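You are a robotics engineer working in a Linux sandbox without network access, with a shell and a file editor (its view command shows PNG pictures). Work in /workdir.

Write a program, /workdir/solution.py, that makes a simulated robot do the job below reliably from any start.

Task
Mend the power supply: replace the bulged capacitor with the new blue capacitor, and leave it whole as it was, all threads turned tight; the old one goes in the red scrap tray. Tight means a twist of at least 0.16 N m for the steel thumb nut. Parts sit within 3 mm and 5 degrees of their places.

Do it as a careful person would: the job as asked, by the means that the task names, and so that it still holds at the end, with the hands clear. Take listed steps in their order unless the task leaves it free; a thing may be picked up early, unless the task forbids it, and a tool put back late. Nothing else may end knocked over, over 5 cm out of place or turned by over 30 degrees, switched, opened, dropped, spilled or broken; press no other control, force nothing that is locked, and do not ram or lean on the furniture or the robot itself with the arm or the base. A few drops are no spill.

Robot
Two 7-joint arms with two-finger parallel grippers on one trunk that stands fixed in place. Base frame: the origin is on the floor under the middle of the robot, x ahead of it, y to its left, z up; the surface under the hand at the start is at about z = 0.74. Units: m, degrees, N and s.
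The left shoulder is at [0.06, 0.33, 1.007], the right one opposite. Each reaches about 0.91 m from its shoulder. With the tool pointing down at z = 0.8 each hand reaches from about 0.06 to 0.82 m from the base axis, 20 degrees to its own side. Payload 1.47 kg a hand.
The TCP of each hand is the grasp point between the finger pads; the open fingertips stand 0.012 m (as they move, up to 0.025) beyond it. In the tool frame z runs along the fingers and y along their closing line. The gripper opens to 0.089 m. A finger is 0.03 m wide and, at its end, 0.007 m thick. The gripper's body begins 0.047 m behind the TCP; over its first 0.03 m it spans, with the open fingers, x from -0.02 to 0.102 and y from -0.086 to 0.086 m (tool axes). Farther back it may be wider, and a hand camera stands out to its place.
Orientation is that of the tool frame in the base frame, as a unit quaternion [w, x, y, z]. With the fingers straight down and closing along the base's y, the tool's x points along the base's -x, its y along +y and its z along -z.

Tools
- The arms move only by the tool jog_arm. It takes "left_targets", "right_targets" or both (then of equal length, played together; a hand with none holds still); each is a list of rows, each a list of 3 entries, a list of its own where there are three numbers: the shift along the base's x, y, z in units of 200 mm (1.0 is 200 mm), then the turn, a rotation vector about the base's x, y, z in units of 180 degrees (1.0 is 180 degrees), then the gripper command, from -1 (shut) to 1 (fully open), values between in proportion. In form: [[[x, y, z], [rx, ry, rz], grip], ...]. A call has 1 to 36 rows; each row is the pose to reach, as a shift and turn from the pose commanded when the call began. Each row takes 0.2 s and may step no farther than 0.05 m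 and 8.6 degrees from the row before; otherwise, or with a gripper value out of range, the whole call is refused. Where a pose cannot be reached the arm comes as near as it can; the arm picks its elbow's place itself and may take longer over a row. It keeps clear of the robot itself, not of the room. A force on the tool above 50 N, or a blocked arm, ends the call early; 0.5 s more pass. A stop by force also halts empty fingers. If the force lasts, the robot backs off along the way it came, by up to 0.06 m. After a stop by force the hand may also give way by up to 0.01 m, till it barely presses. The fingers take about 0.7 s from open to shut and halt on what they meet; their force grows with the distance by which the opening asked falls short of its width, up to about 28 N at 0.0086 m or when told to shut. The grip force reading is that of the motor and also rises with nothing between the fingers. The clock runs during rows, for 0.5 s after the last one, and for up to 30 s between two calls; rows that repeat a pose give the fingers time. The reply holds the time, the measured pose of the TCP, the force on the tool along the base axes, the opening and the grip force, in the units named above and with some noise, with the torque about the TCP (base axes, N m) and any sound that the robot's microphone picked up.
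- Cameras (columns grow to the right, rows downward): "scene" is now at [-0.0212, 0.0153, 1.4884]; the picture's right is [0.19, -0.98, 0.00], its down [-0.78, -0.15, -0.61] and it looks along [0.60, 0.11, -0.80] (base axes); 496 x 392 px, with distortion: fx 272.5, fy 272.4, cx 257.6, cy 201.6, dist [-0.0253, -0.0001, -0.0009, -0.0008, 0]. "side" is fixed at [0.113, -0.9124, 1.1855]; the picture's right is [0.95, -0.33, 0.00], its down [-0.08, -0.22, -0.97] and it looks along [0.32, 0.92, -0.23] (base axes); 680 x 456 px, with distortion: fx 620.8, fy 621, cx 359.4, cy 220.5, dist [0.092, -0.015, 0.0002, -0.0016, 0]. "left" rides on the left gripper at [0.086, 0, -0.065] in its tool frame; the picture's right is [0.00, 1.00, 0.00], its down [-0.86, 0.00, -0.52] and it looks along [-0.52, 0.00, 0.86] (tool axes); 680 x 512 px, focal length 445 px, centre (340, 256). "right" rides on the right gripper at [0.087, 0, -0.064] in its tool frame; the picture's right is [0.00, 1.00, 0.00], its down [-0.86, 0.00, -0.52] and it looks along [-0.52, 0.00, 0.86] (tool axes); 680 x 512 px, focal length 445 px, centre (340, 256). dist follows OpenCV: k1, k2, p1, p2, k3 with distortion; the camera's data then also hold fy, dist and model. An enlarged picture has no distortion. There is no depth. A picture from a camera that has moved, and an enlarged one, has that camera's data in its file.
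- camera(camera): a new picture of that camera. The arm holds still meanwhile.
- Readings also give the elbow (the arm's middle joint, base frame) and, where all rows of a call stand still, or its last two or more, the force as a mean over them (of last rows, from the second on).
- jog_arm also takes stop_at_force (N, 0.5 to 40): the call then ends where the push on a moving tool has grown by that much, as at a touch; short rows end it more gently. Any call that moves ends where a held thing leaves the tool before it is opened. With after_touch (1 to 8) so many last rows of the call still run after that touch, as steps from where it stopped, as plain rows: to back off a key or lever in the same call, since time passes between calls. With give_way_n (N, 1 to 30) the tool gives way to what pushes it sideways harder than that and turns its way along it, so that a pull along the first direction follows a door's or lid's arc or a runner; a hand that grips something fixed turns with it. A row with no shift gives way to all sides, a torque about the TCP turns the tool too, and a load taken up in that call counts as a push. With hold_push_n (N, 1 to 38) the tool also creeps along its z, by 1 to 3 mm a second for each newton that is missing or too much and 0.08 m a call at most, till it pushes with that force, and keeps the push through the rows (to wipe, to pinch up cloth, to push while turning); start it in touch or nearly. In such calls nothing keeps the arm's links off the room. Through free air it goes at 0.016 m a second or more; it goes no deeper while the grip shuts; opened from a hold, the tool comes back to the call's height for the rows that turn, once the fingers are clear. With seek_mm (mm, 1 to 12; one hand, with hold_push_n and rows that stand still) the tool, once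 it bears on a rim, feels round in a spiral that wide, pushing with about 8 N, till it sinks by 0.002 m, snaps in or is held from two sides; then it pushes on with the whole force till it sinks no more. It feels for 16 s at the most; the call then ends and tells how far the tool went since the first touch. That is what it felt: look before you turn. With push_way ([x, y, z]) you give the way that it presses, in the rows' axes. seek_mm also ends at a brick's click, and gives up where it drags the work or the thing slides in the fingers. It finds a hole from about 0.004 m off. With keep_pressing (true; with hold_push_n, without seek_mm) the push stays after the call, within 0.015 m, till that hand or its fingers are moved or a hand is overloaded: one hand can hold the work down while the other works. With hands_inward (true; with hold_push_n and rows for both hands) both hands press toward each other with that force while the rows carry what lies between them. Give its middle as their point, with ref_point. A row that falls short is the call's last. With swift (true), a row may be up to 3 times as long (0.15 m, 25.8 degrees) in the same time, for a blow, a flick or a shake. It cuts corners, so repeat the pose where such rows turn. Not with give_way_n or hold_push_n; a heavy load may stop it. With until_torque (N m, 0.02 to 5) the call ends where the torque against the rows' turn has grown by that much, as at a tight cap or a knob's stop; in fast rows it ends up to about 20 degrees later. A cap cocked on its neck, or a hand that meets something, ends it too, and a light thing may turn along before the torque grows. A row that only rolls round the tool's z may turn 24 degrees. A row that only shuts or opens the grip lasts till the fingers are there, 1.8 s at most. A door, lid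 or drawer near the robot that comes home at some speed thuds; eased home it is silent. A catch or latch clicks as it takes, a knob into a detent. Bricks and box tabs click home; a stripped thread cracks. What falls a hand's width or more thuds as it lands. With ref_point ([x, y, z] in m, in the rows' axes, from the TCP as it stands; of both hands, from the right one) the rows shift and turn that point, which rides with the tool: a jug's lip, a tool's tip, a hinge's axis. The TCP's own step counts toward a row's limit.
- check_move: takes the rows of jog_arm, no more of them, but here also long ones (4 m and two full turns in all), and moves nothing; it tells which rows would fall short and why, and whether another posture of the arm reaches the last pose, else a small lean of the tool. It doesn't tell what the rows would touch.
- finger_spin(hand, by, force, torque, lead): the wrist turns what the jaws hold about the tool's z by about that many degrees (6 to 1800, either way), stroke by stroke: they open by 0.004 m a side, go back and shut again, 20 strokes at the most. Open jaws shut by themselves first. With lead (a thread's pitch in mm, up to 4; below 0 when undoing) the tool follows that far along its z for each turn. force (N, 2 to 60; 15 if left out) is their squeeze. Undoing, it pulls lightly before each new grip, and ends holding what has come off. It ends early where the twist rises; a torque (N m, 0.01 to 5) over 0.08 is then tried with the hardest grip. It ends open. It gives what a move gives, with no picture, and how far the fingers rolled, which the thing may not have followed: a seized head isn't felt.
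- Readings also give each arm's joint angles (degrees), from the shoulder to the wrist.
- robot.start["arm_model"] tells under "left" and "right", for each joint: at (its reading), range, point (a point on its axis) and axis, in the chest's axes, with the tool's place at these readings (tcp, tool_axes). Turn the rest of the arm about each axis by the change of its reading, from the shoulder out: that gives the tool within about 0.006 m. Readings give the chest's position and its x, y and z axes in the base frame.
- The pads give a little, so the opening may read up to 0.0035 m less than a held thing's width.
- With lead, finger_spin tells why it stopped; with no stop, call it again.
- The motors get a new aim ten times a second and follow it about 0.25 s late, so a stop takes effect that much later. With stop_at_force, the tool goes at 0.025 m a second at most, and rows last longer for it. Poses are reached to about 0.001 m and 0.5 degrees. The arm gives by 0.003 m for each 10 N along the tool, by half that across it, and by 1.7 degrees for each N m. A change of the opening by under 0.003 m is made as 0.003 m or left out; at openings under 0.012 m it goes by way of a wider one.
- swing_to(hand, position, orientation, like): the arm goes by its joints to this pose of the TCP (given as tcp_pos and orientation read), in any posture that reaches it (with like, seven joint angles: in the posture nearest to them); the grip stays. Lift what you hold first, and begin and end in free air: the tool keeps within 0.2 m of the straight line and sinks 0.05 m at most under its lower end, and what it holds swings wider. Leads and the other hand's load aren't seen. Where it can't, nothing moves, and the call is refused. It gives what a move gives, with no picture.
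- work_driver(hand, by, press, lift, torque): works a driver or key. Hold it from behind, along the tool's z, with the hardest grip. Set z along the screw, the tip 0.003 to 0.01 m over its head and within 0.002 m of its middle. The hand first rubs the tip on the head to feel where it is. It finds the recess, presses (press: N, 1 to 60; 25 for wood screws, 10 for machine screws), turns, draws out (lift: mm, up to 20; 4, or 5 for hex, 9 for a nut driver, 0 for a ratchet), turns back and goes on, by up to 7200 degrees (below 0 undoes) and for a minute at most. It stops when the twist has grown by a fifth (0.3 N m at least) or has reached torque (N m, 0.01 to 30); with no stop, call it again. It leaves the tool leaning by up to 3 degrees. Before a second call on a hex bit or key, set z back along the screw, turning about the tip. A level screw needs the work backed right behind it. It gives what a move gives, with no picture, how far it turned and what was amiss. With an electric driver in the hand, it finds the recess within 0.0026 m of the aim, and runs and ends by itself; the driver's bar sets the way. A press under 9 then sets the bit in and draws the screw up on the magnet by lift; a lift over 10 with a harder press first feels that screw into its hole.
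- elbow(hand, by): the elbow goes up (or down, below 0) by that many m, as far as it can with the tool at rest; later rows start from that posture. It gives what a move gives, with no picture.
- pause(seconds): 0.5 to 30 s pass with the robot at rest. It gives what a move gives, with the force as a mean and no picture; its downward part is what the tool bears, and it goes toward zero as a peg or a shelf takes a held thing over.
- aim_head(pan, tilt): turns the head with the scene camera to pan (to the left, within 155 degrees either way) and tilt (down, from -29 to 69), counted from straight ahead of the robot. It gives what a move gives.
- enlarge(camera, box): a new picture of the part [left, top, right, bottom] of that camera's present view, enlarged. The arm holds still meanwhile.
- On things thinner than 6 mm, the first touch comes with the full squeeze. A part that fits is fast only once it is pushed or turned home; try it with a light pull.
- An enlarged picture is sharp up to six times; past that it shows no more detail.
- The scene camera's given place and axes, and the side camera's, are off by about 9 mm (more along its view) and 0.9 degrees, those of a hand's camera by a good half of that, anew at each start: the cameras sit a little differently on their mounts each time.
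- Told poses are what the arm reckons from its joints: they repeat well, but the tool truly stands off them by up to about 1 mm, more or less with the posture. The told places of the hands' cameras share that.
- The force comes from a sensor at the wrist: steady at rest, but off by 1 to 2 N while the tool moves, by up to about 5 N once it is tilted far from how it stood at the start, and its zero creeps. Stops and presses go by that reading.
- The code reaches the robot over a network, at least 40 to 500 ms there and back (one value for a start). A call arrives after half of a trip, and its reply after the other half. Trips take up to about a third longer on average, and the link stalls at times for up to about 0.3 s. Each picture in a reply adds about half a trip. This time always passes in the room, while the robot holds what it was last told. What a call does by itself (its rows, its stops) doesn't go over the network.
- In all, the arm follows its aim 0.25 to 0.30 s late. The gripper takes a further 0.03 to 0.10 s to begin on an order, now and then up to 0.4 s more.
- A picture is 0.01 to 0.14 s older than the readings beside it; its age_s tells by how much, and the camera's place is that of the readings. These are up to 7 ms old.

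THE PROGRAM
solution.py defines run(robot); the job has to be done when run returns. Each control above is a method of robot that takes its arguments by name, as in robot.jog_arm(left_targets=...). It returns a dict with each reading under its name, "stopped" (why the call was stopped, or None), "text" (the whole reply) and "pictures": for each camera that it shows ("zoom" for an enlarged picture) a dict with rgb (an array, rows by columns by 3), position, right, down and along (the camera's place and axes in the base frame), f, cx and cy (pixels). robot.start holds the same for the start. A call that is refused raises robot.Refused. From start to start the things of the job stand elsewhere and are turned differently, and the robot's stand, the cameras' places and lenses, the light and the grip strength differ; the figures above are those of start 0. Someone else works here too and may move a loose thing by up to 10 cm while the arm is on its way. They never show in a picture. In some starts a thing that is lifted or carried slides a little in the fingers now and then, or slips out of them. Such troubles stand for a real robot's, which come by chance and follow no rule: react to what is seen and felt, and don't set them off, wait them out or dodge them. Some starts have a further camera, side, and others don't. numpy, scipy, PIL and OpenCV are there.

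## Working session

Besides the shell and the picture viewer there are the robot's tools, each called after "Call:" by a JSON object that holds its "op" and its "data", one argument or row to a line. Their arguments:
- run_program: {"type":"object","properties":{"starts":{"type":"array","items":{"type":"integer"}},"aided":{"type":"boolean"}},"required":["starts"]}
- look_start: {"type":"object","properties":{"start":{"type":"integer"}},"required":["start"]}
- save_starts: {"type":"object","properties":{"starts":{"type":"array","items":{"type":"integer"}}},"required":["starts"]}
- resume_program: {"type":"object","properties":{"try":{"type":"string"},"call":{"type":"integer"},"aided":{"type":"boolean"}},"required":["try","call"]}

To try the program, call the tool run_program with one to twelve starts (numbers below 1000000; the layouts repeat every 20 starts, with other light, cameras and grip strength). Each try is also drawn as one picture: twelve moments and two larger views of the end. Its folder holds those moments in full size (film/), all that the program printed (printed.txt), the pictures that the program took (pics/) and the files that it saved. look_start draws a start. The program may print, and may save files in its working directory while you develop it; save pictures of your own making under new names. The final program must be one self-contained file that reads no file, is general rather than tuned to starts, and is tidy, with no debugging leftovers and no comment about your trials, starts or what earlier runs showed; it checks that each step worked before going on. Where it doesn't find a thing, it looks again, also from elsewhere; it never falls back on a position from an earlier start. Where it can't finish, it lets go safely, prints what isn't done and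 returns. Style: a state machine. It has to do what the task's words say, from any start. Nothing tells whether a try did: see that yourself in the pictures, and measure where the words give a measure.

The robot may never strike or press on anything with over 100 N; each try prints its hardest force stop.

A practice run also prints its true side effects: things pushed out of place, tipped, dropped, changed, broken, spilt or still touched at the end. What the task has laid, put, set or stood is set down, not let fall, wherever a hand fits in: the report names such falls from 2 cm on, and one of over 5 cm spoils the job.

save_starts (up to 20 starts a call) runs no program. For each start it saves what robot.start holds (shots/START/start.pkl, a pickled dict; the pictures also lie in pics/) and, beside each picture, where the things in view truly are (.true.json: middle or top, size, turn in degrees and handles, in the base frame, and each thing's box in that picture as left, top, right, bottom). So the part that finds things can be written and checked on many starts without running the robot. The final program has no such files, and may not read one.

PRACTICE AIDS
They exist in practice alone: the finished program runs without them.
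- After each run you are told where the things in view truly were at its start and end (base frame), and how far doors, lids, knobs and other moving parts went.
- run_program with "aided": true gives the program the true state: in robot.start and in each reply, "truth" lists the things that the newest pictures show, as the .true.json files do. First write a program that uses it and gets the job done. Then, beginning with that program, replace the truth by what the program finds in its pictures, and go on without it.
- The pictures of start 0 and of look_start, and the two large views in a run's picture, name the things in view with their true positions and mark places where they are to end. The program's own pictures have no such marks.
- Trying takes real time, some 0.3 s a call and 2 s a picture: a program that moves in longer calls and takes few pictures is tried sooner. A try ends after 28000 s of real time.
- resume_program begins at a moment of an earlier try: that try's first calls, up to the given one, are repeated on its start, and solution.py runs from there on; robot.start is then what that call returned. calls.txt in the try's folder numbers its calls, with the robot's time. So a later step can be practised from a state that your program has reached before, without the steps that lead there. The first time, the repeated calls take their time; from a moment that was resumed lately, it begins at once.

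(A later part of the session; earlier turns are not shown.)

Call:
{"op": "run_program", "data": {
  "starts": [2,9,17,19,15,8],
  "aided": true
}}

```text
start 2: the program ran to its end; ended at 78 s after 43 calls; force stops 0; side effects: none; picture: runs/013_start2/film.png
truly, at the start (base frame, m): green capacitor cover middle [0.658, 0.042, 0.821], turned -45.0 degrees; blue capacitor middle [0.713, -0.123, 0.753], turned -180.0 degrees; steel thumb nut middle [0.6, 0.1, 0.858], turned -45.0 degrees; steel thumb nut middle [0.716, -0.016, 0.858], turned -45.0 degrees; red scrap tray top [0.487, 0.008, 0.744], turned -81.0 degrees; red scrap tray middle [0.487, 0.008, 0.754], turned -81.0 degrees
truly, at the end (base frame, m): green capacitor cover middle [0.658, 0.042, 0.821], turned -45.0 degrees; blue capacitor middle [0.713, -0.123, 0.753], turned -180.0 degrees; steel thumb nut middle [0.6, 0.1, 0.858], turned -45.0 degrees; steel thumb nut middle [0.716, -0.016, 0.858], turned -45.0 degrees; red scrap tray top [0.487, 0.008, 0.744], turned -81.0 degrees; small plywood block middle [0.777, -0.131, 0.749], turned -59.0 degrees; power supply chassis middle [0.689, 0.074, 0.8], turned -45.0 degrees; red scrap tray middle [0.487, 0.008, 0.754], turned -81.0 degrees; power supply leaflet middle [0.947, 0.162, 0.873], turned -53.0 degrees
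#1 rest t=3.4 l p=[0.3297, 0.4406, 1.0804] yaw=-157.9 lean=[-0.1 -0. ] F=[0.7, -0.6, -0.1] T=[0.11, 0.11, 0.02] w=0.0888 gf=0.1 J=[0, -38, -15, 130, -9, 87, 10]
#2 rest t=6.8 r p=[0.3302, -0.4402, 1.0794] yaw=157.7 lean=[ 0.1 -0.1] F=[0.0, 0.3, -0.4] T=[-0.03, -0.02, 0.0] w=0.0888 gf=0.0 J=[3, -39, -17, 130, -10, 87, 12]
#15 cal t=24.5 l p=[0.5997, 0.1003, 0.9495] yaw=37.0 lean=[-0.1  0.2] F=[0.2, 0.4, -0.2] T=[-0.06, 0.03, -0.01] w=0.0888 gf=0.0 J=[4, 25, 24, 88, -11, 69, -113]
#17 over t=29.3 l p=[0.6293, 0.0706, 0.9709] yaw=-44.8 lean=[-0.1  0.1] F=[-0.2, 0.4, 0.1] T=[-0.06, -0.03, 0.01] w=0.0888 gf=0.1 J=[37, 33, -18, 73, 10, 76, 154]
#20 shut t=36.7 l p=[0.4871, 0.0083, 0.9297] yaw=52.6 lean=[ 0.1 -0.1] F=[-0.2, 0.2, 0.2] T=[-0.03, -0.02, 0.0] w=0.0 gf=22.8 J=[17, 15, 22, 105, -7, 61, -86]
#34 cal t=62.3 r p=[0.6004, 0.0994, 0.9491] yaw=98.4 lean=[0.1 0.1] F=[0.1, -0.1, -0.1] T=[0.0, 0.01, -0.01] w=0.0888 gf=0.0 J=[43, 55, -12, 39, 10, 87, 117]
#36 over t=66.0 r p=[0.6191, 0.0772, 0.9649] yaw=-101.8 lean=[ 0.1 -0.2] F=[-0.2, 0.2, 0.1] T=[-0.03, -0.03, 0.01] w=0.0888 gf=0.0 J=[35, 65, 4, 17, -4, 98, -42]
#41 shut t=74.9 r p=[0.7102, -0.1202, 0.9309] yaw=-72.2 lean=[0.  0.3] F=[-0.4, -0.4, -0.2] T=[0.06, -0.06, 0.01] w=0.0 gf=22.4 J=[18, 78, 2, -4, -2, 105, -90]

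start 9: the program ran to its end; ended at 65 s after 45 calls; force stops 0; side effects: none; picture: runs/013_start9/film.png
truly, at the start (base frame, m): green capacitor cover middle [0.545, -0.035, 0.821], turned -90.0 degrees; blue capacitor middle [0.475, -0.081, 0.753], turned -73.0 degrees; steel thumb nut middle [0.545, 0.047, 0.858], turned -90.0 degrees; steel thumb nut middle [0.545, -0.117, 0.858], turned -90.0 degrees; red scrap tray top [0.384, -0.031, 0.744], turned -87.0 degrees; small plywood block middle [0.55, -0.24, 0.749], turned -90.0 degrees; red scrap tray middle [0.384, -0.031, 0.754], turned -87.0 degrees; power supply chassis middle [0.59, -0.035, 0.8], turned -90.0 degrees
truly, at the end (base frame, m): green capacitor cover middle [0.545, -0.035, 0.821], turned -90.0 degrees; blue capacitor middle [0.475, -0.081, 0.753], turned -73.0 degrees; steel thumb nut middle [0.545, 0.047, 0.858], turned -90.0 degrees; steel thumb nut middle [0.545, -0.117, 0.858], turned -90.0 degrees; red scrap tray top [0.384, -0.031, 0.744], turned -87.0 degrees; small plywood block middle [0.55, -0.24, 0.749], turned -90.0 degrees
#1 rest t=3.1 l p=[0.3299, 0.4402, 1.08] yaw=-157.7 lean=[-0.4 -0.2] F=[0.0, 0.0, -0.1] T=[0.0, 0.0, -0.01] w=0.0888 gf=0.0 J=[-4, -38, -13, 130, -7, 87, 9]
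#2 rest t=6.2 r p=[0.3302, -0.4405, 1.08] yaw=157.7 lean=[ 0.2 -0.2] F=[0.2, 0.2, 0.2] T=[-0.03, 0.03, 0.0] w=0.0888 gf=0.1 J=[10, -40, -22, 130, -14, 88, 16]
#15 cal t=21.2 l p=[0.545, 0.0462, 0.9497] yaw=30.1 lean=[-0.2 -0.1] F=[0.2, -0.2, -0.4] T=[0.04, 0.04, 0.0] w=0.0888 gf=0.1 J=[3, 21, 33, 96, -12, 66, -112]
#17 over t=25.0 l p=[0.5454, 0.0065, 0.9705] yaw=-89.8 lean=[-0.1 -0.2] F=[0.4, -0.2, -0.5] T=[0.04, 0.06, -0.01] w=0.0888 gf=0.0 J=[33, 22, 0, 88, 0, 70, 124]
#22 shut t=32.1 l p=[0.3839, -0.031, 0.9302] yaw=42.6 lean=[-0.2  0.4] F=[0.1, -0.1, -0.3] T=[0.01, 0.03, -0.01] w=0.0 gf=19.1 J=[9, 7, 40, 117, -5, 58, -86]
#36 cal t=50.5 r p=[0.5445, -0.1174, 0.9502] yaw=83.8 lean=[0.2 0.2] F=[0.1, 0.4, -0.4] T=[-0.06, 0.02, 0.0] w=0.0888 gf=0.1 J=[46, 13, -25, 105, 6, 64, 115]
#38 over t=51.9 r p=[0.5455, -0.0759, 0.9692] yaw=90.3 lean=[-0.4 -0.2] F=[0.7, -0.3, 0.4] T=[0.03, 0.09, 0.0] w=0.0888 gf=0.0 J=[48, 16, -23, 98, 6, 68, 113]
#43 shut t=59.2 r p=[0.384, -0.0308, 0.9301] yaw=-47.3 lean=[0.1 0.3] F=[-0.1, 0.4, 0.0] T=[-0.05, -0.02, 0.0] w=0.0 gf=22.5 J=[38, -3, 4, 127, 1, 56, -90]

start 17: the program ran to its end; ended at 62 s after 45 calls; force stops 0; side effects: none; picture: runs/013_start17/film.png
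truly, at the start (base frame, m): green capacitor cover middle [0.495, 0.165, 0.821], turned -90.0 degrees; blue capacitor middle [0.414, -0.08, 0.753], turned -24.0 degrees; steel thumb nut middle [0.495, 0.247, 0.858], turned -90.0 degrees; steel thumb nut middle [0.495, 0.083, 0.858], turned -90.0 degrees; red scrap tray top [0.304, 0.215, 0.744], turned -94.0 degrees; small plywood block middle [0.5, -0.04, 0.749], turned -90.0 degrees; power supply chassis middle [0.54, 0.165, 0.8], turned -90.0 degrees; red scrap tray middle [0.304, 0.215, 0.754], turned -94.0 degrees
truly, at the end (base frame, m): green capacitor cover middle [0.495, 0.165, 0.821], turned -90.0 degrees; blue capacitor middle [0.414, -0.08, 0.753], turned -24.0 degrees; steel thumb nut middle [0.495, 0.247, 0.858], turned -90.0 degrees; steel thumb nut middle [0.495, 0.083, 0.858], turned -90.0 degrees; red scrap tray top [0.304, 0.215, 0.744], turned -94.0 degrees; red scrap tray middle [0.304, 0.215, 0.754], turned -94.0 degrees
#1 rest t=2.7 l p=[0.33, 0.44, 1.0797] yaw=-157.9 lean=[-0.1 -0. ] F=[-0.2, 0.1, -0.2] T=[-0.01, -0.02, 0.0] w=0.0888 gf=0.1 J=[-2, -38, -14, 130, -8, 87, 10]
#2 rest t=5.7 r p=[0.3294, -0.4404, 1.0801] yaw=157.3 lean=[ 0.3 -0.1] F=[0.1, 0.1, 0.0] T=[-0.01, 0.02, 0.0] w=0.0888 gf=0.1 J=[-23, -36, 0, 130, 0, 86, 0]
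#15 cal t=17.9 l p=[0.4946, 0.2474, 0.9496] yaw=49.4 lean=[-0.2  0.2] F=[-0.2, 0.1, -0.2] T=[-0.01, -0.03, -0.01] w=0.0888 gf=0.1 J=[10, -4, 1, 124, 0, 60, -120]
#17 over t=21.3 l p=[0.495, 0.206, 0.9701] yaw=-89.8 lean=[-0.2 -0.2] F=[-0.1, 0.2, -0.4] T=[-0.03, -0.02, 0.0] w=0.0888 gf=0.1 J=[6, -4, 10, 120, 1, 63, 105]
#22 shut t=28.9 l p=[0.3039, 0.2147, 0.9297] yaw=65.1 lean=[0.3 0. ] F=[-0.1, 0.1, -0.3] T=[-0.03, -0.03, 0.0] w=0.0 gf=22.6 J=[13, -40, 11, 157, 8, 63, -96]
#36 cal t=47.3 r p=[0.4948, 0.0831, 0.9492] yaw=103.6 lean=[ 0. -0.] F=[-0.1, -0.1, -0.2] T=[0.02, -0.02, 0.0] w=0.0888 gf=0.1 J=[32, 27, 15, 85, -7, 69, 124]
#38 over t=48.5 r p=[0.4952, 0.1241, 0.9703] yaw=89.8 lean=[ 0.1 -0.1] F=[-0.1, 0.0, -0.1] T=[0.0, -0.03, 0.0] w=0.0888 gf=0.0 J=[38, 33, 13, 72, -7, 76, 140]
#43 shut t=56.0 r p=[0.3039, 0.2149, 0.9298] yaw=-24.1 lean=[-0.4 -0. ] F=[0.0, 0.1, -0.2] T=[0.0, 0.01, 0.0] w=0.0 gf=23.2 J=[35, 32, 40, 87, -22, 69, -77]

start 19: the program ran to its end; ended at 59 s after 45 calls; force stops 0; side effects: none; picture: runs/013_start19/film.png
truly, at the start (base frame, m): green capacitor cover middle [0.495, 0.065, 0.821], turned -90.0 degrees; blue capacitor middle [0.414, -0.104, 0.753], turned 82.0 degrees; steel thumb nut middle [0.495, 0.147, 0.858], turned -90.0 degrees; steel thumb nut middle [0.495, -0.017, 0.858], turned -90.0 degrees; red scrap tray top [0.349, 0.126, 0.744], turned -78.0 degrees; small plywood block middle [0.5, -0.14, 0.749], turned -90.0 degrees; power supply chassis middle [0.54, 0.065, 0.8], turned -90.0 degrees; red scrap tray middle [0.349, 0.126, 0.754], turned -78.0 degrees; power supply leaflet middle [0.782, 0.032, 0.873], turned -83.0 degrees
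truly, at the end (base frame, m): green capacitor cover middle [0.495, 0.065, 0.821], turned -90.0 degrees; blue capacitor middle [0.414, -0.104, 0.753], turned 82.0 degrees; steel thumb nut middle [0.495, 0.147, 0.858], turned -90.0 degrees; steel thumb nut middle [0.495, -0.017, 0.858], turned -90.0 degrees; red scrap tray top [0.349, 0.126, 0.744], turned -78.0 degrees
#1 rest t=3.2 l p=[0.3304, 0.4395, 1.0803] yaw=-157.7 lean=[-0.1 -0.1] F=[-0.1, 0.0, 0.4] T=[0.0, -0.02, 0.0] w=0.0888 gf=0.0 J=[13, -41, -24, 130, -15, 89, 18]
#2 rest t=6.3 r p=[0.3299, -0.4399, 1.0801] yaw=157.6 lean=[0.1 0.1] F=[-0.1, -0.2, -0.3] T=[0.02, 0.0, -0.01] w=0.0888 gf=0.0 J=[2, -38, -17, 130, -10, 87, 12]
#15 cal t=19.7 l p=[0.4953, 0.1471, 0.9498] yaw=37.8 lean=[-0.4 -0. ] F=[0.2, 0.2, 0.1] T=[-0.03, 0.03, 0.0] w=0.0888 gf=0.1 J=[22, 1, 0, 118, 0, 60, -120]
#17 over t=23.0 l p=[0.495, 0.1057, 0.9706] yaw=-90.0 lean=[-0.2 -0.3] F=[-0.4, 0.3, -0.1] T=[-0.05, -0.05, 0.0] w=0.0888 gf=0.0 J=[27, 3, 0, 112, 0, 64, 117]
#22 shut t=30.1 l p=[0.3485, 0.1258, 0.9295] yaw=55.0 lean=[ 0. -0.] F=[-0.3, -0.3, 0.6] T=[0.04, -0.04, 0.0] w=0.0 gf=22.8 J=[19, -21, 16, 143, 6, 57, -95]
#36 cal t=46.1 r p=[0.4946, -0.0176, 0.9504] yaw=96.0 lean=[-0.2 -0. ] F=[-0.1, 0.0, -0.4] T=[-0.01, -0.01, 0.0] w=0.0888 gf=0.1 J=[44, 13, -8, 103, 2, 64, 118]
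#38 over t=47.2 r p=[0.4954, 0.0246, 0.9693] yaw=89.9 lean=[-0.1  0.1] F=[0.2, -0.3, -0.2] T=[0.04, 0.03, 0.02] w=0.0888 gf=0.1 J=[46, 18, -8, 94, 2, 69, 128]
#43 shut t=54.0 r p=[0.3485, 0.1269, 0.93] yaw=-32.6 lean=[ 0.  -0.3] F=[0.0, -0.4, 0.1] T=[0.06, 0.0, 0.0] w=0.0 gf=22.7 J=[51, 15, 7, 104, -2, 60, -88]

start 15: the program ran to its end; ended at 67 s after 43 calls; force stops 0; side effects: none; picture: runs/013_start15/film.png
truly, at the start (base frame, m): green capacitor cover middle [0.595, 0.015, 0.821], turned -90.0 degrees; blue capacitor middle [0.689, -0.178, 0.753], turned 42.0 degrees; steel thumb nut middle [0.595, 0.097, 0.858], turned -90.0 degrees; steel thumb nut middle [0.595, -0.067, 0.858], turned -90.0 degrees; red scrap tray top [0.431, 0.029, 0.744], turned -114.0 degrees; red scrap tray middle [0.431, 0.029, 0.754], turned -114.0 degrees; small plywood block middle [0.6, -0.19, 0.749], turned -90.0 degrees; power supply chassis middle [0.64, 0.015, 0.8], turned -90.0 degrees
truly, at the end (base frame, m): green capacitor cover middle [0.595, 0.015, 0.821], turned -90.0 degrees; blue capacitor middle [0.689, -0.178, 0.753], turned 42.0 degrees; steel thumb nut middle [0.595, 0.097, 0.858], turned -90.0 degrees; steel thumb nut middle [0.595, -0.067, 0.858], turned -90.0 degrees; red scrap tray top [0.431, 0.029, 0.744], turned -114.0 degrees
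#1 rest t=3.1 l p=[0.3303, 0.44, 1.0803] yaw=-157.7 lean=[-0.3 -0.1] F=[-0.2, 0.2, 0.3] T=[-0.01, -0.04, -0.01] w=0.0888 gf=0.1 J=[-3, -38, -14, 130, -8, 87, 9]
#2 rest t=6.3 r p=[0.3302, -0.4403, 1.0802] yaw=157.5 lean=[ 0.1 -0.1] F=[0.0, -0.2, 0.1] T=[0.02, 0.01, 0.01] w=0.0888 gf=0.1 J=[-5, -38, -12, 130, -7, 86, 8]
#15 cal t=20.9 l p=[0.5946, 0.097, 0.9507] yaw=36.7 lean=[ 0.1 -0.2] F=[0.1, 0.0, -0.1] T=[0.0, 0.01, 0.0] w=0.0888 gf=0.1 J=[3, 24, 26, 90, -11, 68, -112]
#17 over t=24.7 l p=[0.5954, 0.0556, 0.9695] yaw=-90.1 lean=[ 0.1 -0.2] F=[-0.3, -0.2, 0.2] T=[0.03, -0.06, -0.01] w=0.0888 gf=0.0 J=[33, 26, -7, 82, 3, 72, 115]
#20 shut t=31.1 l p=[0.4313, 0.0296, 0.9302] yaw=50.9 lean=[-0.1  0.3] F=[0.0, 0.1, 0.0] T=[0.0, 0.01, 0.0] w=0.0 gf=20.8 J=[20, 4, 19, 119, -1, 58, -89]
#34 cal t=51.7 r p=[0.594, -0.0678, 0.9501] yaw=86.5 lean=[-0.1  0.1] F=[0.2, -0.3, -0.1] T=[0.05, 0.03, 0.0] w=0.0888 gf=0.1 J=[35, 26, -11, 86, 5, 69, 116]
#36 over t=53.3 r p=[0.595, -0.0246, 0.9702] yaw=89.8 lean=[ 0. -0.] F=[-0.1, -0.2, -0.3] T=[0.04, -0.03, 0.02] w=0.0888 gf=0.0 J=[36, 30, -9, 76, 5, 74, 117]
#41 shut t=61.7 r p=[0.4301, 0.029, 0.9298] yaw=-46.5 lean=[-0.2  0.1] F=[0.4, -0.3, -0.3] T=[0.04, 0.05, 0.0] w=0.0 gf=22.9 J=[12, 13, 34, 110, -8, 60, -83]

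start 8: the program ran to its end; ended at 63 s after 45 calls; force stops 0; side effects: none; picture: runs/013_start8/film.png
truly, at the start (base frame, m): green capacitor cover middle [0.545, 0.015, 0.821], turned -90.0 degrees; blue capacitor middle [0.422, -0.114, 0.753], turned 116.0 degrees; steel thumb nut middle [0.545, 0.097, 0.858], turned -90.0 degrees; steel thumb nut middle [0.545, -0.067, 0.858], turned -90.0 degrees; red scrap tray top [0.373, 0.102, 0.744], turned -104.0 degrees; small plywood block middle [0.55, -0.19, 0.749], turned -90.0 degrees; red scrap tray middle [0.373, 0.102, 0.754], turned -104.0 degrees; power supply chassis middle [0.59, 0.015, 0.8], turned -90.0 degrees
truly, at the end (base frame, m): green capacitor cover middle [0.545, 0.015, 0.821], turned -90.0 degrees; blue capacitor middle [0.422, -0.114, 0.753], turned 116.0 degrees; steel thumb nut middle [0.545, 0.097, 0.858], turned -90.0 degrees; steel thumb nut middle [0.545, -0.067, 0.858], turned -90.0 degrees; red scrap tray top [0.373, 0.102, 0.744], turned -104.0 degrees
#1 rest t=3.2 l p=[0.3301, 0.4397, 1.0796] yaw=-157.6 lean=[-0.2 -0. ] F=[0.4, 0.0, -0.5] T=[0.01, 0.05, 0.0] w=0.0888 gf=0.1 J=[14, -41, -24, 130, -15, 89, 18]
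#2 rest t=6.5 r p=[0.3299, -0.4408, 1.0798] yaw=157.5 lean=[ 0.2 -0. ] F=[0.4, -0.1, 0.2] T=[0.01, 0.06, 0.01] w=0.0888 gf=0.1 J=[-8, -37, -10, 130, -6, 86, 7]
#15 cal t=19.6 l p=[0.5446, 0.0964, 0.95] yaw=34.8 lean=[0.2 0.1] F=[0.2, -0.1, -0.2] T=[0.02, 0.05, -0.01] w=0.0888 gf=0.1 J=[21, 14, 6, 102, -2, 64, -118]
#17 over t=23.4 l p=[0.5453, 0.0553, 0.9692] yaw=-89.8 lean=[0.3 0.3] F=[0.1, -0.2, -0.1] T=[0.03, 0.03, 0.01] w=0.0888 gf=0.1 J=[45, 18, -18, 95, 6, 69, 116]
#22 shut t=30.9 l p=[0.3725, 0.1025, 0.9295] yaw=54.3 lean=[-0.4 -0.3] F=[0.3, -0.2, -0.3] T=[0.02, 0.04, 0.0] w=0.0 gf=23.3 J=[26, -14, 10, 138, 3, 56, -92]
#36 cal t=48.9 r p=[0.5448, -0.067, 0.9501] yaw=88.7 lean=[ 0. -0.] F=[0.2, -0.1, 0.4] T=[0.02, 0.03, 0.0] w=0.0888 gf=0.2 J=[32, 16, -4, 99, 1, 65, 119]
#38 over t=50.2 r p=[0.5455, -0.0262, 0.9694] yaw=89.8 lean=[ 0. -0.] F=[0.5, -0.5, 0.6] T=[0.04, 0.05, 0.0] w=0.0888 gf=0.0 J=[34, 20, -3, 91, 1, 69, 122]
#43 shut t=57.4 r p=[0.373, 0.102, 0.9304] yaw=-36.5 lean=[-0.3  0.1] F=[0.1, 0.0, 1.0] T=[0.0, 0.01, 0.0] w=0.0 gf=23.1 J=[40, 15, 16, 105, -5, 61, -86]
```

```bash
cd /workdir; ls runs; ls runs/*_start2/pics | tr '\n' ' '
```

```text
002_start0
003_start0
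004_start0
005_start0
006_start0
007_start0
008_start0
009_start0
010_start0
011_start0
012_start0
013_start15
013_start17
013_start19
013_start2
013_start8
013_start9
000_left.json 000_left.png 000_right.json 000_right.png 000_scene.json 000_scene.png 000_side.json 000_side.png 004_scene.json 004_scene.png 006_left.json 006_left.png 009_left.json 009_left.png 011_left.json 011_left.png 014_left.json 014_left.png 016_left.json 016_left.png 019_left.json 019_left.png 021_left.json 021_left.png 024_left.json 024_left.png 031_right.json 031_right.png 034_right.json 034_right.png 037_right.json 037_right.png 039_right.json 039_right.png 042_right.json 042_right.png 044_right.json 044_right.png 047_right.json 047_right.png 049_right.json 049_right.png 052_right.json 052_right.png 
```

```bash
cd /workdir && ls && cat src/10_head.py src/20_arm.py src/30_picture.py
```

```text
dev
pics
runs
shots
solution.py
src
start0
"""Replace the bulged capacitor of the power supply and close the supply up again.

Lengths are in m, angles in degrees, places in the robot's base frame. The sizes below describe the parts
and the gripper; where things stand is always taken from the cameras.
"""
import itertools
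import math
from dataclasses import dataclass, replace

import cv2
import numpy as np
from scipy import ndimage
from scipy.optimize import least_squares
from scipy.spatial.transform import Rotation

BENCH_Z = 0.74
DECK_Z = BENCH_Z + 0.051
STUD_SPAN = 0.164
STUD_TIP_Z = BENCH_Z + 0.120
SOCKET_PITCH = 0.046
CAP_RADIUS, CAP_LENGTH, CAP_DISC_RADIUS = 0.0135, 0.054, 0.0103
PLUG_RADIUS, PLUG_LENGTH = 0.0065, 0.010
CAP_TOP_Z = BENCH_Z + 0.098
NUT_RADIUS, NUT_HEIGHT, NUT_BORE_RADIUS, THREAD_PITCH = 0.012, 0.014, 0.003, 0.001
HOLE_RADIUS = 0.004
TIGHT = 0.16

JAW_OPEN = 0.0888
UP = np.array([0.0, 0.0, 1.0])


class Trouble(Exception):
    """A step did not work; the state machine decides what follows."""


# ---------------------------------------------------------------- geometry

def heading(angle):
    return np.array([math.cos(math.radians(angle)), math.sin(math.radians(angle)), 0.0])


def bearing(vector):
    return math.degrees(math.atan2(vector[1], vector[0]))


def wrap(angle, period=360.0):
    return (angle + period / 2) % period - period / 2


def turn(vector):
    """Rotation matrix of a rotation vector given in degrees."""
    return Rotation.from_rotvec(np.asarray(vector, float), degrees=True).as_matrix()


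def at_height(point, z):
    return np.array([point[0], point[1], z])


def flat_distance(a, b):
    return math.hypot(a[0] - b[0], a[1] - b[1])


def tool_axes(yaw, pitch=0.0, roll=0.0):
    """Fingers down with the camera behind them as seen along yaw; pitch lifts the camera, roll lifts the +y finger."""
    return turn(UP * yaw) @ turn([roll, 0, 0]) @ turn([0, pitch, 0]) @ np.diag([-1.0, 1.0, -1.0])


def split_axes(axes):
    """Split a tool orientation into a yaw and the lean (a level rotation vector) that follows it."""
    normal = np.cross(-UP, axes[:, 2])
    lean = normal / max(np.linalg.norm(normal), 1e-9) * math.degrees(math.acos(np.clip(-axes[2, 2], -1, 1)))
    return bearing(-(turn(-lean) @ axes)[:, 0]), lean


def tip_length(width):
    """How far the fingertips stand beyond the TCP at this opening."""
    return math.sqrt(0.055 ** 2 - (width / 2 - 0.009) ** 2) - 0.0299


# ---------------------------------------------------------------- the robot

class Link:
    """Passes calls to the robot and keeps its latest readings."""

    def __init__(self, robot):
        self.robot = robot
        self.readings = robot.start

    def call(self, name, **arguments):
        try:
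            reply = getattr(self.robot, name)(**arguments)
        except self.robot.Refused as refusal:
            raise Trouble(f"{name} was refused: {refusal}") from refusal
        if "left_tcp_pos" in reply:
            self.readings = reply
        return reply


class Arm:
    UPPER, FORE, WRIST_OFFSET, WRIST_TO_TCP = 0.2977, 0.3512, 0.076, 0.247

    def __init__(self, link, side):
        self.link, self.side = link, side
        self.sign = 1 if side == "left" else -1
        start = link.robot.start
        self.shoulder = np.array(start["chest position"]) + start["arm_model"][side]["point"][0]
        self.opening = JAW_OPEN
        self.mount = np.zeros(6)

    def reading(self, name):
        return np.array(self.link.readings[f"{self.side}_{name}"], float)

    @property
    def pos(self):
        return self.reading("tcp_pos")

    @property
    def axes(self):
        return Rotation.from_quat(np.roll(self.reading("orientation"), -1)).as_matrix()

    @property
    def force(self):
        return self.reading("force")

    @property
    def width(self):
        return float(self.reading("gripper_width"))

    def wrist_angle(self, pos, axes):
        """About how far the last joint stands from its middle in this pose (counter-clockwise from above)."""
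        yaw, _ = split_axes(axes)
        return wrap(yaw - bearing(pos - self.WRIST_TO_TCP * axes[:, 2] - self.shoulder) - 180)

    def spare_reach(self, pos, axes):
        """How much farther the arm could stretch, or fold, in this pose."""
        inward = self.shoulder - (pos - self.WRIST_TO_TCP * axes[:, 2])
        across = at_height(inward, 0.0)
        across -= axes[:, 2] * (across @ axes[:, 2])
        span = np.linalg.norm(inward - self.WRIST_OFFSET * across / np.linalg.norm(across))
        return min(self.UPPER + self.FORE - span, flat_distance(pos, self.shoulder) - 0.2)

    def play(self, steps, **options):
        """Run rows, each (shift, rotation vector, opening) from the present aim. Returns the reply."""
        rows = [[(np.asarray(shift) / 0.2).tolist(), (np.asarray(rotation) / 180).tolist(),
                 float(np.clip(2 * opening / JAW_OPEN - 1, -1, 1))] for shift, rotation, opening in steps]
        self.opening = steps[-1][2]
        return self.link.call("jog_arm", **{f"{self.side}_targets": rows}, **options)

    def follow(self, path, **options):
        """Run through poses (pos, axes); the first one stands for the present aim."""
        for first in range(0, len(path) - 1, 36):
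            origin, origin_axes = path[first]
            steps, last = [], np.zeros(3)
            for pos, axes in path[first + 1:first + 37]:
                rotation = Rotation.from_matrix(axes @ origin_axes.T).as_rotvec(degrees=True)
                if np.linalg.norm(rotation - last) > 180:
                    rotation *= 1 - 360 / np.linalg.norm(rotation)
                steps.append((pos - origin, rotation, self.opening))
                last = rotation
            reply = self.play(steps, **options)
            if reply["stopped"]:
                break
        return reply

    def go(self, pos, axes=None, opening=None, step=0.04, **options):
        """Move through free air to a pose, turning the way that keeps the last joint in its range."""
        start, start_axes = self.pos, self.axes
        axes = start_axes if axes is None else axes
        if opening is not None:
            self.opening = opening
        (yaw0, lean0), (yaw1, lean1) = split_axes(start_axes), split_axes(axes)
        joint = self.sign * self.reading("joint angles")[6]
        swing = wrap(bearing(pos - self.shoulder) - bearing(start - self.shoulder))
        wanted = self.wrist_angle(pos, axes) - joint + swing
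        spin = wanted + wrap(yaw1 - yaw0 - wanted)
        fast = self.opening > 0 and abs(spin) > 40 and not options
        count = math.ceil(max(np.linalg.norm(pos - start) / step, 1e-6,
                              math.hypot(spin, 1.3 * np.linalg.norm(lean1 - lean0)) / (18 if fast else 8)))
        path = [(start + (pos - start) * t, turn(lean0 + (lean1 - lean0) * t) @ tool_axes(yaw0 + spin * t))
                for t in np.linspace(0, 1, count + 1)]
        return self.follow(path, **({"swift": True} if fast else options))

    def shift(self, vector, step=0.04, **options):
        """Move the aim along a straight line."""
        vector = np.asarray(vector, float)
        count = min(36, max(1, math.ceil(np.linalg.norm(vector) / step)))
        return self.play([(vector * (i + 1) / count, np.zeros(3), self.opening) for i in range(count)], **options)

    def settle(self, pos, axes, within=0.0003):
        """Reach a pose in free air as exactly as the arm can."""
        for _ in range(3):
            self.go(pos, axes, step=0.02)
            slant = Rotation.from_matrix(axes @ self.axes.T).as_rotvec(degrees=True)
            if np.linalg.norm(self.pos - pos) < within and abs(slant[2]) < 0.2:
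                break

    def jaws(self, opening):
        return self.play([(np.zeros(3), np.zeros(3), opening)])

    def look(self):
        return Picture(self.link.call("camera", camera=self.side)["pictures"][self.side], self.mount)


# ---------------------------------------------------------------- pictures

class Picture:
    """A picture and its camera; mount is the measured error of the told camera pose, in the camera's axes."""

    def __init__(self, data, mount=np.zeros(6)):
        self.data = data
        self.rgb = data["rgb"].astype(np.float32)
        self.remount(mount)

    def remount(self, mount):
        told = np.array([self.data["right"], self.data["down"], self.data["along"]], float).T
        self.position = np.array(self.data["position"], float) + told @ mount[:3]
        self.axes = told @ turn(mount[3:])

    def project(self, points):
        """Pixels (column, row) of points given as an array [..., 3]."""
        local = (np.asarray(points) - self.position) @ self.axes
        depth = np.maximum(local[..., 2], 1e-4)
        x, y = local[..., 0] / depth, local[..., 1] / depth
        if "dist" in self.data:
            k1, k2, p1, p2, k3 = self.data["dist"]
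            r = np.minimum(x * x + y * y, 3.0)
            gain = 1 + k1 * r + k2 * r ** 2 + k3 * r ** 3
            x, y = (x * gain + 2 * p1 * x * y + p2 * (r + 2 * x * x),
                    y * gain + p1 * (r + 2 * y * y) + 2 * p2 * x * y)
        return np.stack([self.data["cx"] + self.data["f"] * x,
                         self.data["cy"] + self.data.get("fy", self.data["f"]) * y], axis=-1)
```

```bash
cd /workdir && cat dev/debug.py dev/c1.py dev/m.py dev/rect.py; ls runs runs/013_start2 runs/013_start2/pics
```

```text
# ================= dev only
import pickle, os
from PIL import Image
np.set_printoptions(precision=4, suppress=True, linewidth=170)
_REC=[]; _N=[0]; _TRUTH={}
_call0=Link.call
def _call(self,name,**kw):
    r=_call0(self,name,**kw); _N[0]+=1
    rec={k:v for k,v in r.items() if k!='pictures'}
    rec['pictures']={}
    for c,p in r.get('pictures',{}).items():
        q=dict(p); q['rgb']=cv2.imencode('.png',p['rgb'])[1].tobytes() if False else None; rec['pictures'][c]=q
    _REC.append((name,kw,rec))
    if not os.environ.get('REPLAY'):
        with open('rec.pkl','ab') as f: pickle.dump((name,kw,rec),f)
    if r.get('stopped') and 'as was asked' not in r['stopped'] and 'torque grew' not in r['stopped']: print('   !!',_N[0],r['stopped'][:150])
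    hs=[l for l in r['text'].split('\n') if l.startswith('heard')]
    if hs: print('   ..',_N[0],hs)
    return r
Link.call=_call
def rep(a,tag=''):
    r=a.link.readings; h=a.side; y,l=split_axes(a.axes)
    print(f"#{_N[0]} {tag} t={r['t']} {h[0]} p={r[h+'_tcp_pos']} yaw={y:.1f} lean={l[:2].round(1)} F={r[h+'_force']} T={r[h+'_wrist_torque']} w={r[h+'_gripper_width']} gf={r[h+'_gripper_force']} J={np.round(r[h+'_joint angles']).astype(int).tolist()}")
def truth(link,key,near=None):
    t=[x for x in (link.readings.get('truth') or []) if key in x['name'] and 'centre' in x]
    if near is not None: t.sort(key=lambda x:np.linalg.norm(np.array(x['centre'])-near))
    return t[0] if t else None
def run(robot):
    pickle.dump({k:v for k,v in robot.start.items() if k!='pictures'},open('start.pkl','wb'))
    L=Link(robot); arms=[Arm(L,'left'),Arm(L,'right')]
    cov=truth(L,'cover'); C=np.array(cov['centre']); e=heading(cov['yaw']); cap=truth(L,'blue'); tray=truth(L,'tray')
    def rest(a):
        p=np.array([0.33,a.sign*0.44,1.08]); a.go(p,tool_axes(bearing(p-a.shoulder)+180))
    for a in arms: rest(a); rep(a,'rest')
    L.call('camera',camera='scene')
    for a in arms:
        N=min([C+e*0.082,C-e*0.082],key=lambda n:flat_distance(n,a.shoulder)); az=bearing(N-a.shoulder)
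        for z,w in ((0.95,0),(0.95,120),(0.905,120),(0.905,0),(0.905,-120),(0.95,-120)):
            a.go(at_height(N,z),tool_axes(az+180+w)); a.look()
        rep(a,'cal')
        yaw=bearing(C-N)
        a.go(at_height(N+(C-N)*0.5,0.97),tool_axes(yaw)); a.look(); rep(a,'over')
        for t in (cap,tray):
            c=np.array(t['centre']); d=flat_distance(c,a.shoulder)
            if d<0.69:
                a.go(at_height(c,0.93),tool_axes(bearing(c-a.shoulder)+180+a.sign*-90)); a.look()
        a.jaws(0); rep(a,'shut'); a.jaws(JAW_OPEN)
        rest(a)
#!/usr/bin/env python3
# montage: m.py out cols scale files...
import sys
from PIL import Image, ImageDraw
out,cols,sc=sys.argv[1],int(sys.argv[2]),float(sys.argv[3]); fs=sys.argv[4:]
ims=[Image.open(f).convert('RGB') for f in fs]
w=int(max(i.size[0] for i in ims)*sc); h=int(max(i.size[1] for i in ims)*sc)
W=Image.new('RGB',(w*cols,h*((len(ims)+cols-1)//cols)))
for k,(f,im) in enumerate(zip(fs,ims)):
    im=im.resize((int(im.size[0]*sc),int(im.size[1]*sc)),Image.LANCZOS)
    d=ImageDraw.Draw(im); t='/'.join(f.split('/')[-3:])[-40:]; d.rectangle([0,0,6*len(t),11],fill=(0,0,0)); d.text((1,0),t,fill=(255,255,0))
    W.paste(im,((k%cols)*w,(k//cols)*h))
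W.save(out)
import pickle,json,glob,numpy as np,cv2
def truth(i):
    th={}
    for f in glob.glob(f'/workdir/shots/{i}/pics/*.true.json'):
        for t in json.load(open(f))['things']:
            if 'centre' in t: th[t['name']]=t
    return th
def proj(p,X):
    d=X-p['position']; z=d@p['along']; x=d@p['right']/z; y=d@p['down']/z
    if 'dist' in p:
        k1,k2,p1,p2,k3=p['dist']; r=x*x+y*y; g=1+k1*r+k2*r*r+k3*r**3
        x,y=x*g+2*p1*x*y+p2*(r+2*x*x), y*g+p1*(r+2*y*y)+2*p2*x*y
    return p['cx']+p['f']*x, p['cy']+p.get('fy',p['f'])*y
if __name__=='__main__':
    tiles=[];caps=[]
    for i in range(20):
        d=pickle.load(open(f'/workdir/shots/{i}/start.pkl','rb')); T=truth(i)
        print(i,[(c,p['rgb'].shape[:2],p['f'],p['cx'],p['cy'],p.get('dist')) for c,p in d['pictures'].items() if c in('left',)], 'side' in d['pictures'], d['pictures']['scene']['f'])
        c=T['green capacitor cover']; a=np.radians(c['yaw']); e=np.array([np.cos(a),np.sin(a),0]); n=np.array([-e[1],e[0],0])
        U,V=np.meshgrid(np.arange(-0.3,0.6,0.0025),np.arange(0.35,-0.4,-0.0025))
        X=np.array([*c['centre'][:2],0.74])+U[...,None]*e+V[...,None]*n
        p=d['pictures']['scene']; u,v=proj(p,X)
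        im=cv2.remap(p['rgb'],u.astype('f4'),v.astype('f4'),cv2.INTER_LINEAR)
        im[140,::8]=255; im[::8,120]=255; im[260,::8]=255;im[::8,40]=255
        tiles.append(im)
        b=T['blue capacitor']; a=np.radians(b['yaw']); e=np.array([np.cos(a),np.sin(a),0]); n=np.array([-e[1],e[0],0])
        U,V=np.meshgrid(np.arange(-0.045,0.045,0.0005),np.arange(0.045,-0.045,-0.0005))
        X=np.array(b['centre'])+U[...,None]*e+V[...,None]*n
        best=None
        for k in ('right','left','scene'):
            p=d['pictures'][k]; u,v=proj(p,np.array(b['centre']))
            if 20<u<660 and 20<v<330 or k=='scene': break
        u,v=proj(p,X); caps.append(cv2.remap(p['rgb'],u.astype('f4'),v.astype('f4'),cv2.INTER_CUBIC))
    A=np.vstack([np.hstack(tiles[r*5:r*5+5]) for r in range(4)]); Bm=np.vstack([np.hstack(caps[r*10:r*10+10]) for r in range(2)])
    cv2.imwrite('/workdir/dev/v.png',np.vstack([A,Bm])[...,::-1])
runs:
002_start0
003_start0
004_start0
005_start0
006_start0
007_start0
008_start0
009_start0
010_start0
011_start0
012_start0
013_start15
013_start17
013_start19
013_start2
013_start8
013_start9

runs/013_start2:
calls.txt
film
film.png
pics
printed.txt
rec.pkl
solution.py
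start.pkl

runs/013_start2/pics:
000_left.json
000_left.png
000_right.json
000_right.png
000_scene.json
000_scene.png
000_side.json
000_side.png
004_scene.json
004_scene.png
006_left.json
006_left.png
009_left.json
009_left.png
011_left.json
011_left.png
014_left.json
014_left.png
016_left.json
016_left.png
019_left.json
019_left.png
021_left.json
021_left.png
024_left.json
024_left.png
031_right.json
031_right.png
034_right.json
034_right.png
037_right.json
037_right.png
039_right.json
039_right.png
042_right.json
042_right.png
044_right.json
044_right.png
047_right.json
047_right.png
049_right.json
049_right.png
052_right.json
052_right.png
```

```bash
cd /workdir && python3 dev/m.py dev/v.png 3 1.0 runs/013_start{2,9,17,19,15,8}/pics/004_scene.png; python3 dev/m.py dev/v2.png 5 0.55 runs/013_start9/pics/0[0-9][0-9]_{left,right}.png; ls runs/013_start9/pics/*.png
```

```text
runs/013_start9/pics/000_left.png
runs/013_start9/pics/000_right.png
runs/013_start9/pics/000_scene.png
runs/013_start9/pics/000_side.png
runs/013_start9/pics/004_scene.png
runs/013_start9/pics/006_left.png
runs/013_start9/pics/009_left.png
runs/013_start9/pics/011_left.png
runs/013_start9/pics/013_left.png
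runs/013_start9/pics/016_left.png
runs/013_start9/pics/018_left.png
runs/013_start9/pics/021_left.png
runs/013_start9/pics/023_left.png
runs/013_start9/pics/026_left.png
runs/013_start9/pics/032_right.png
runs/013_start9/pics/035_right.png
runs/013_start9/pics/037_right.png
runs/013_start9/pics/039_right.png
runs/013_start9/pics/042_right.png
runs/013_start9/pics/044_right.png
runs/013_start9/pics/046_right.png
runs/013_start9/pics/049_right.png
runs/013_start9/pics/051_right.png
```

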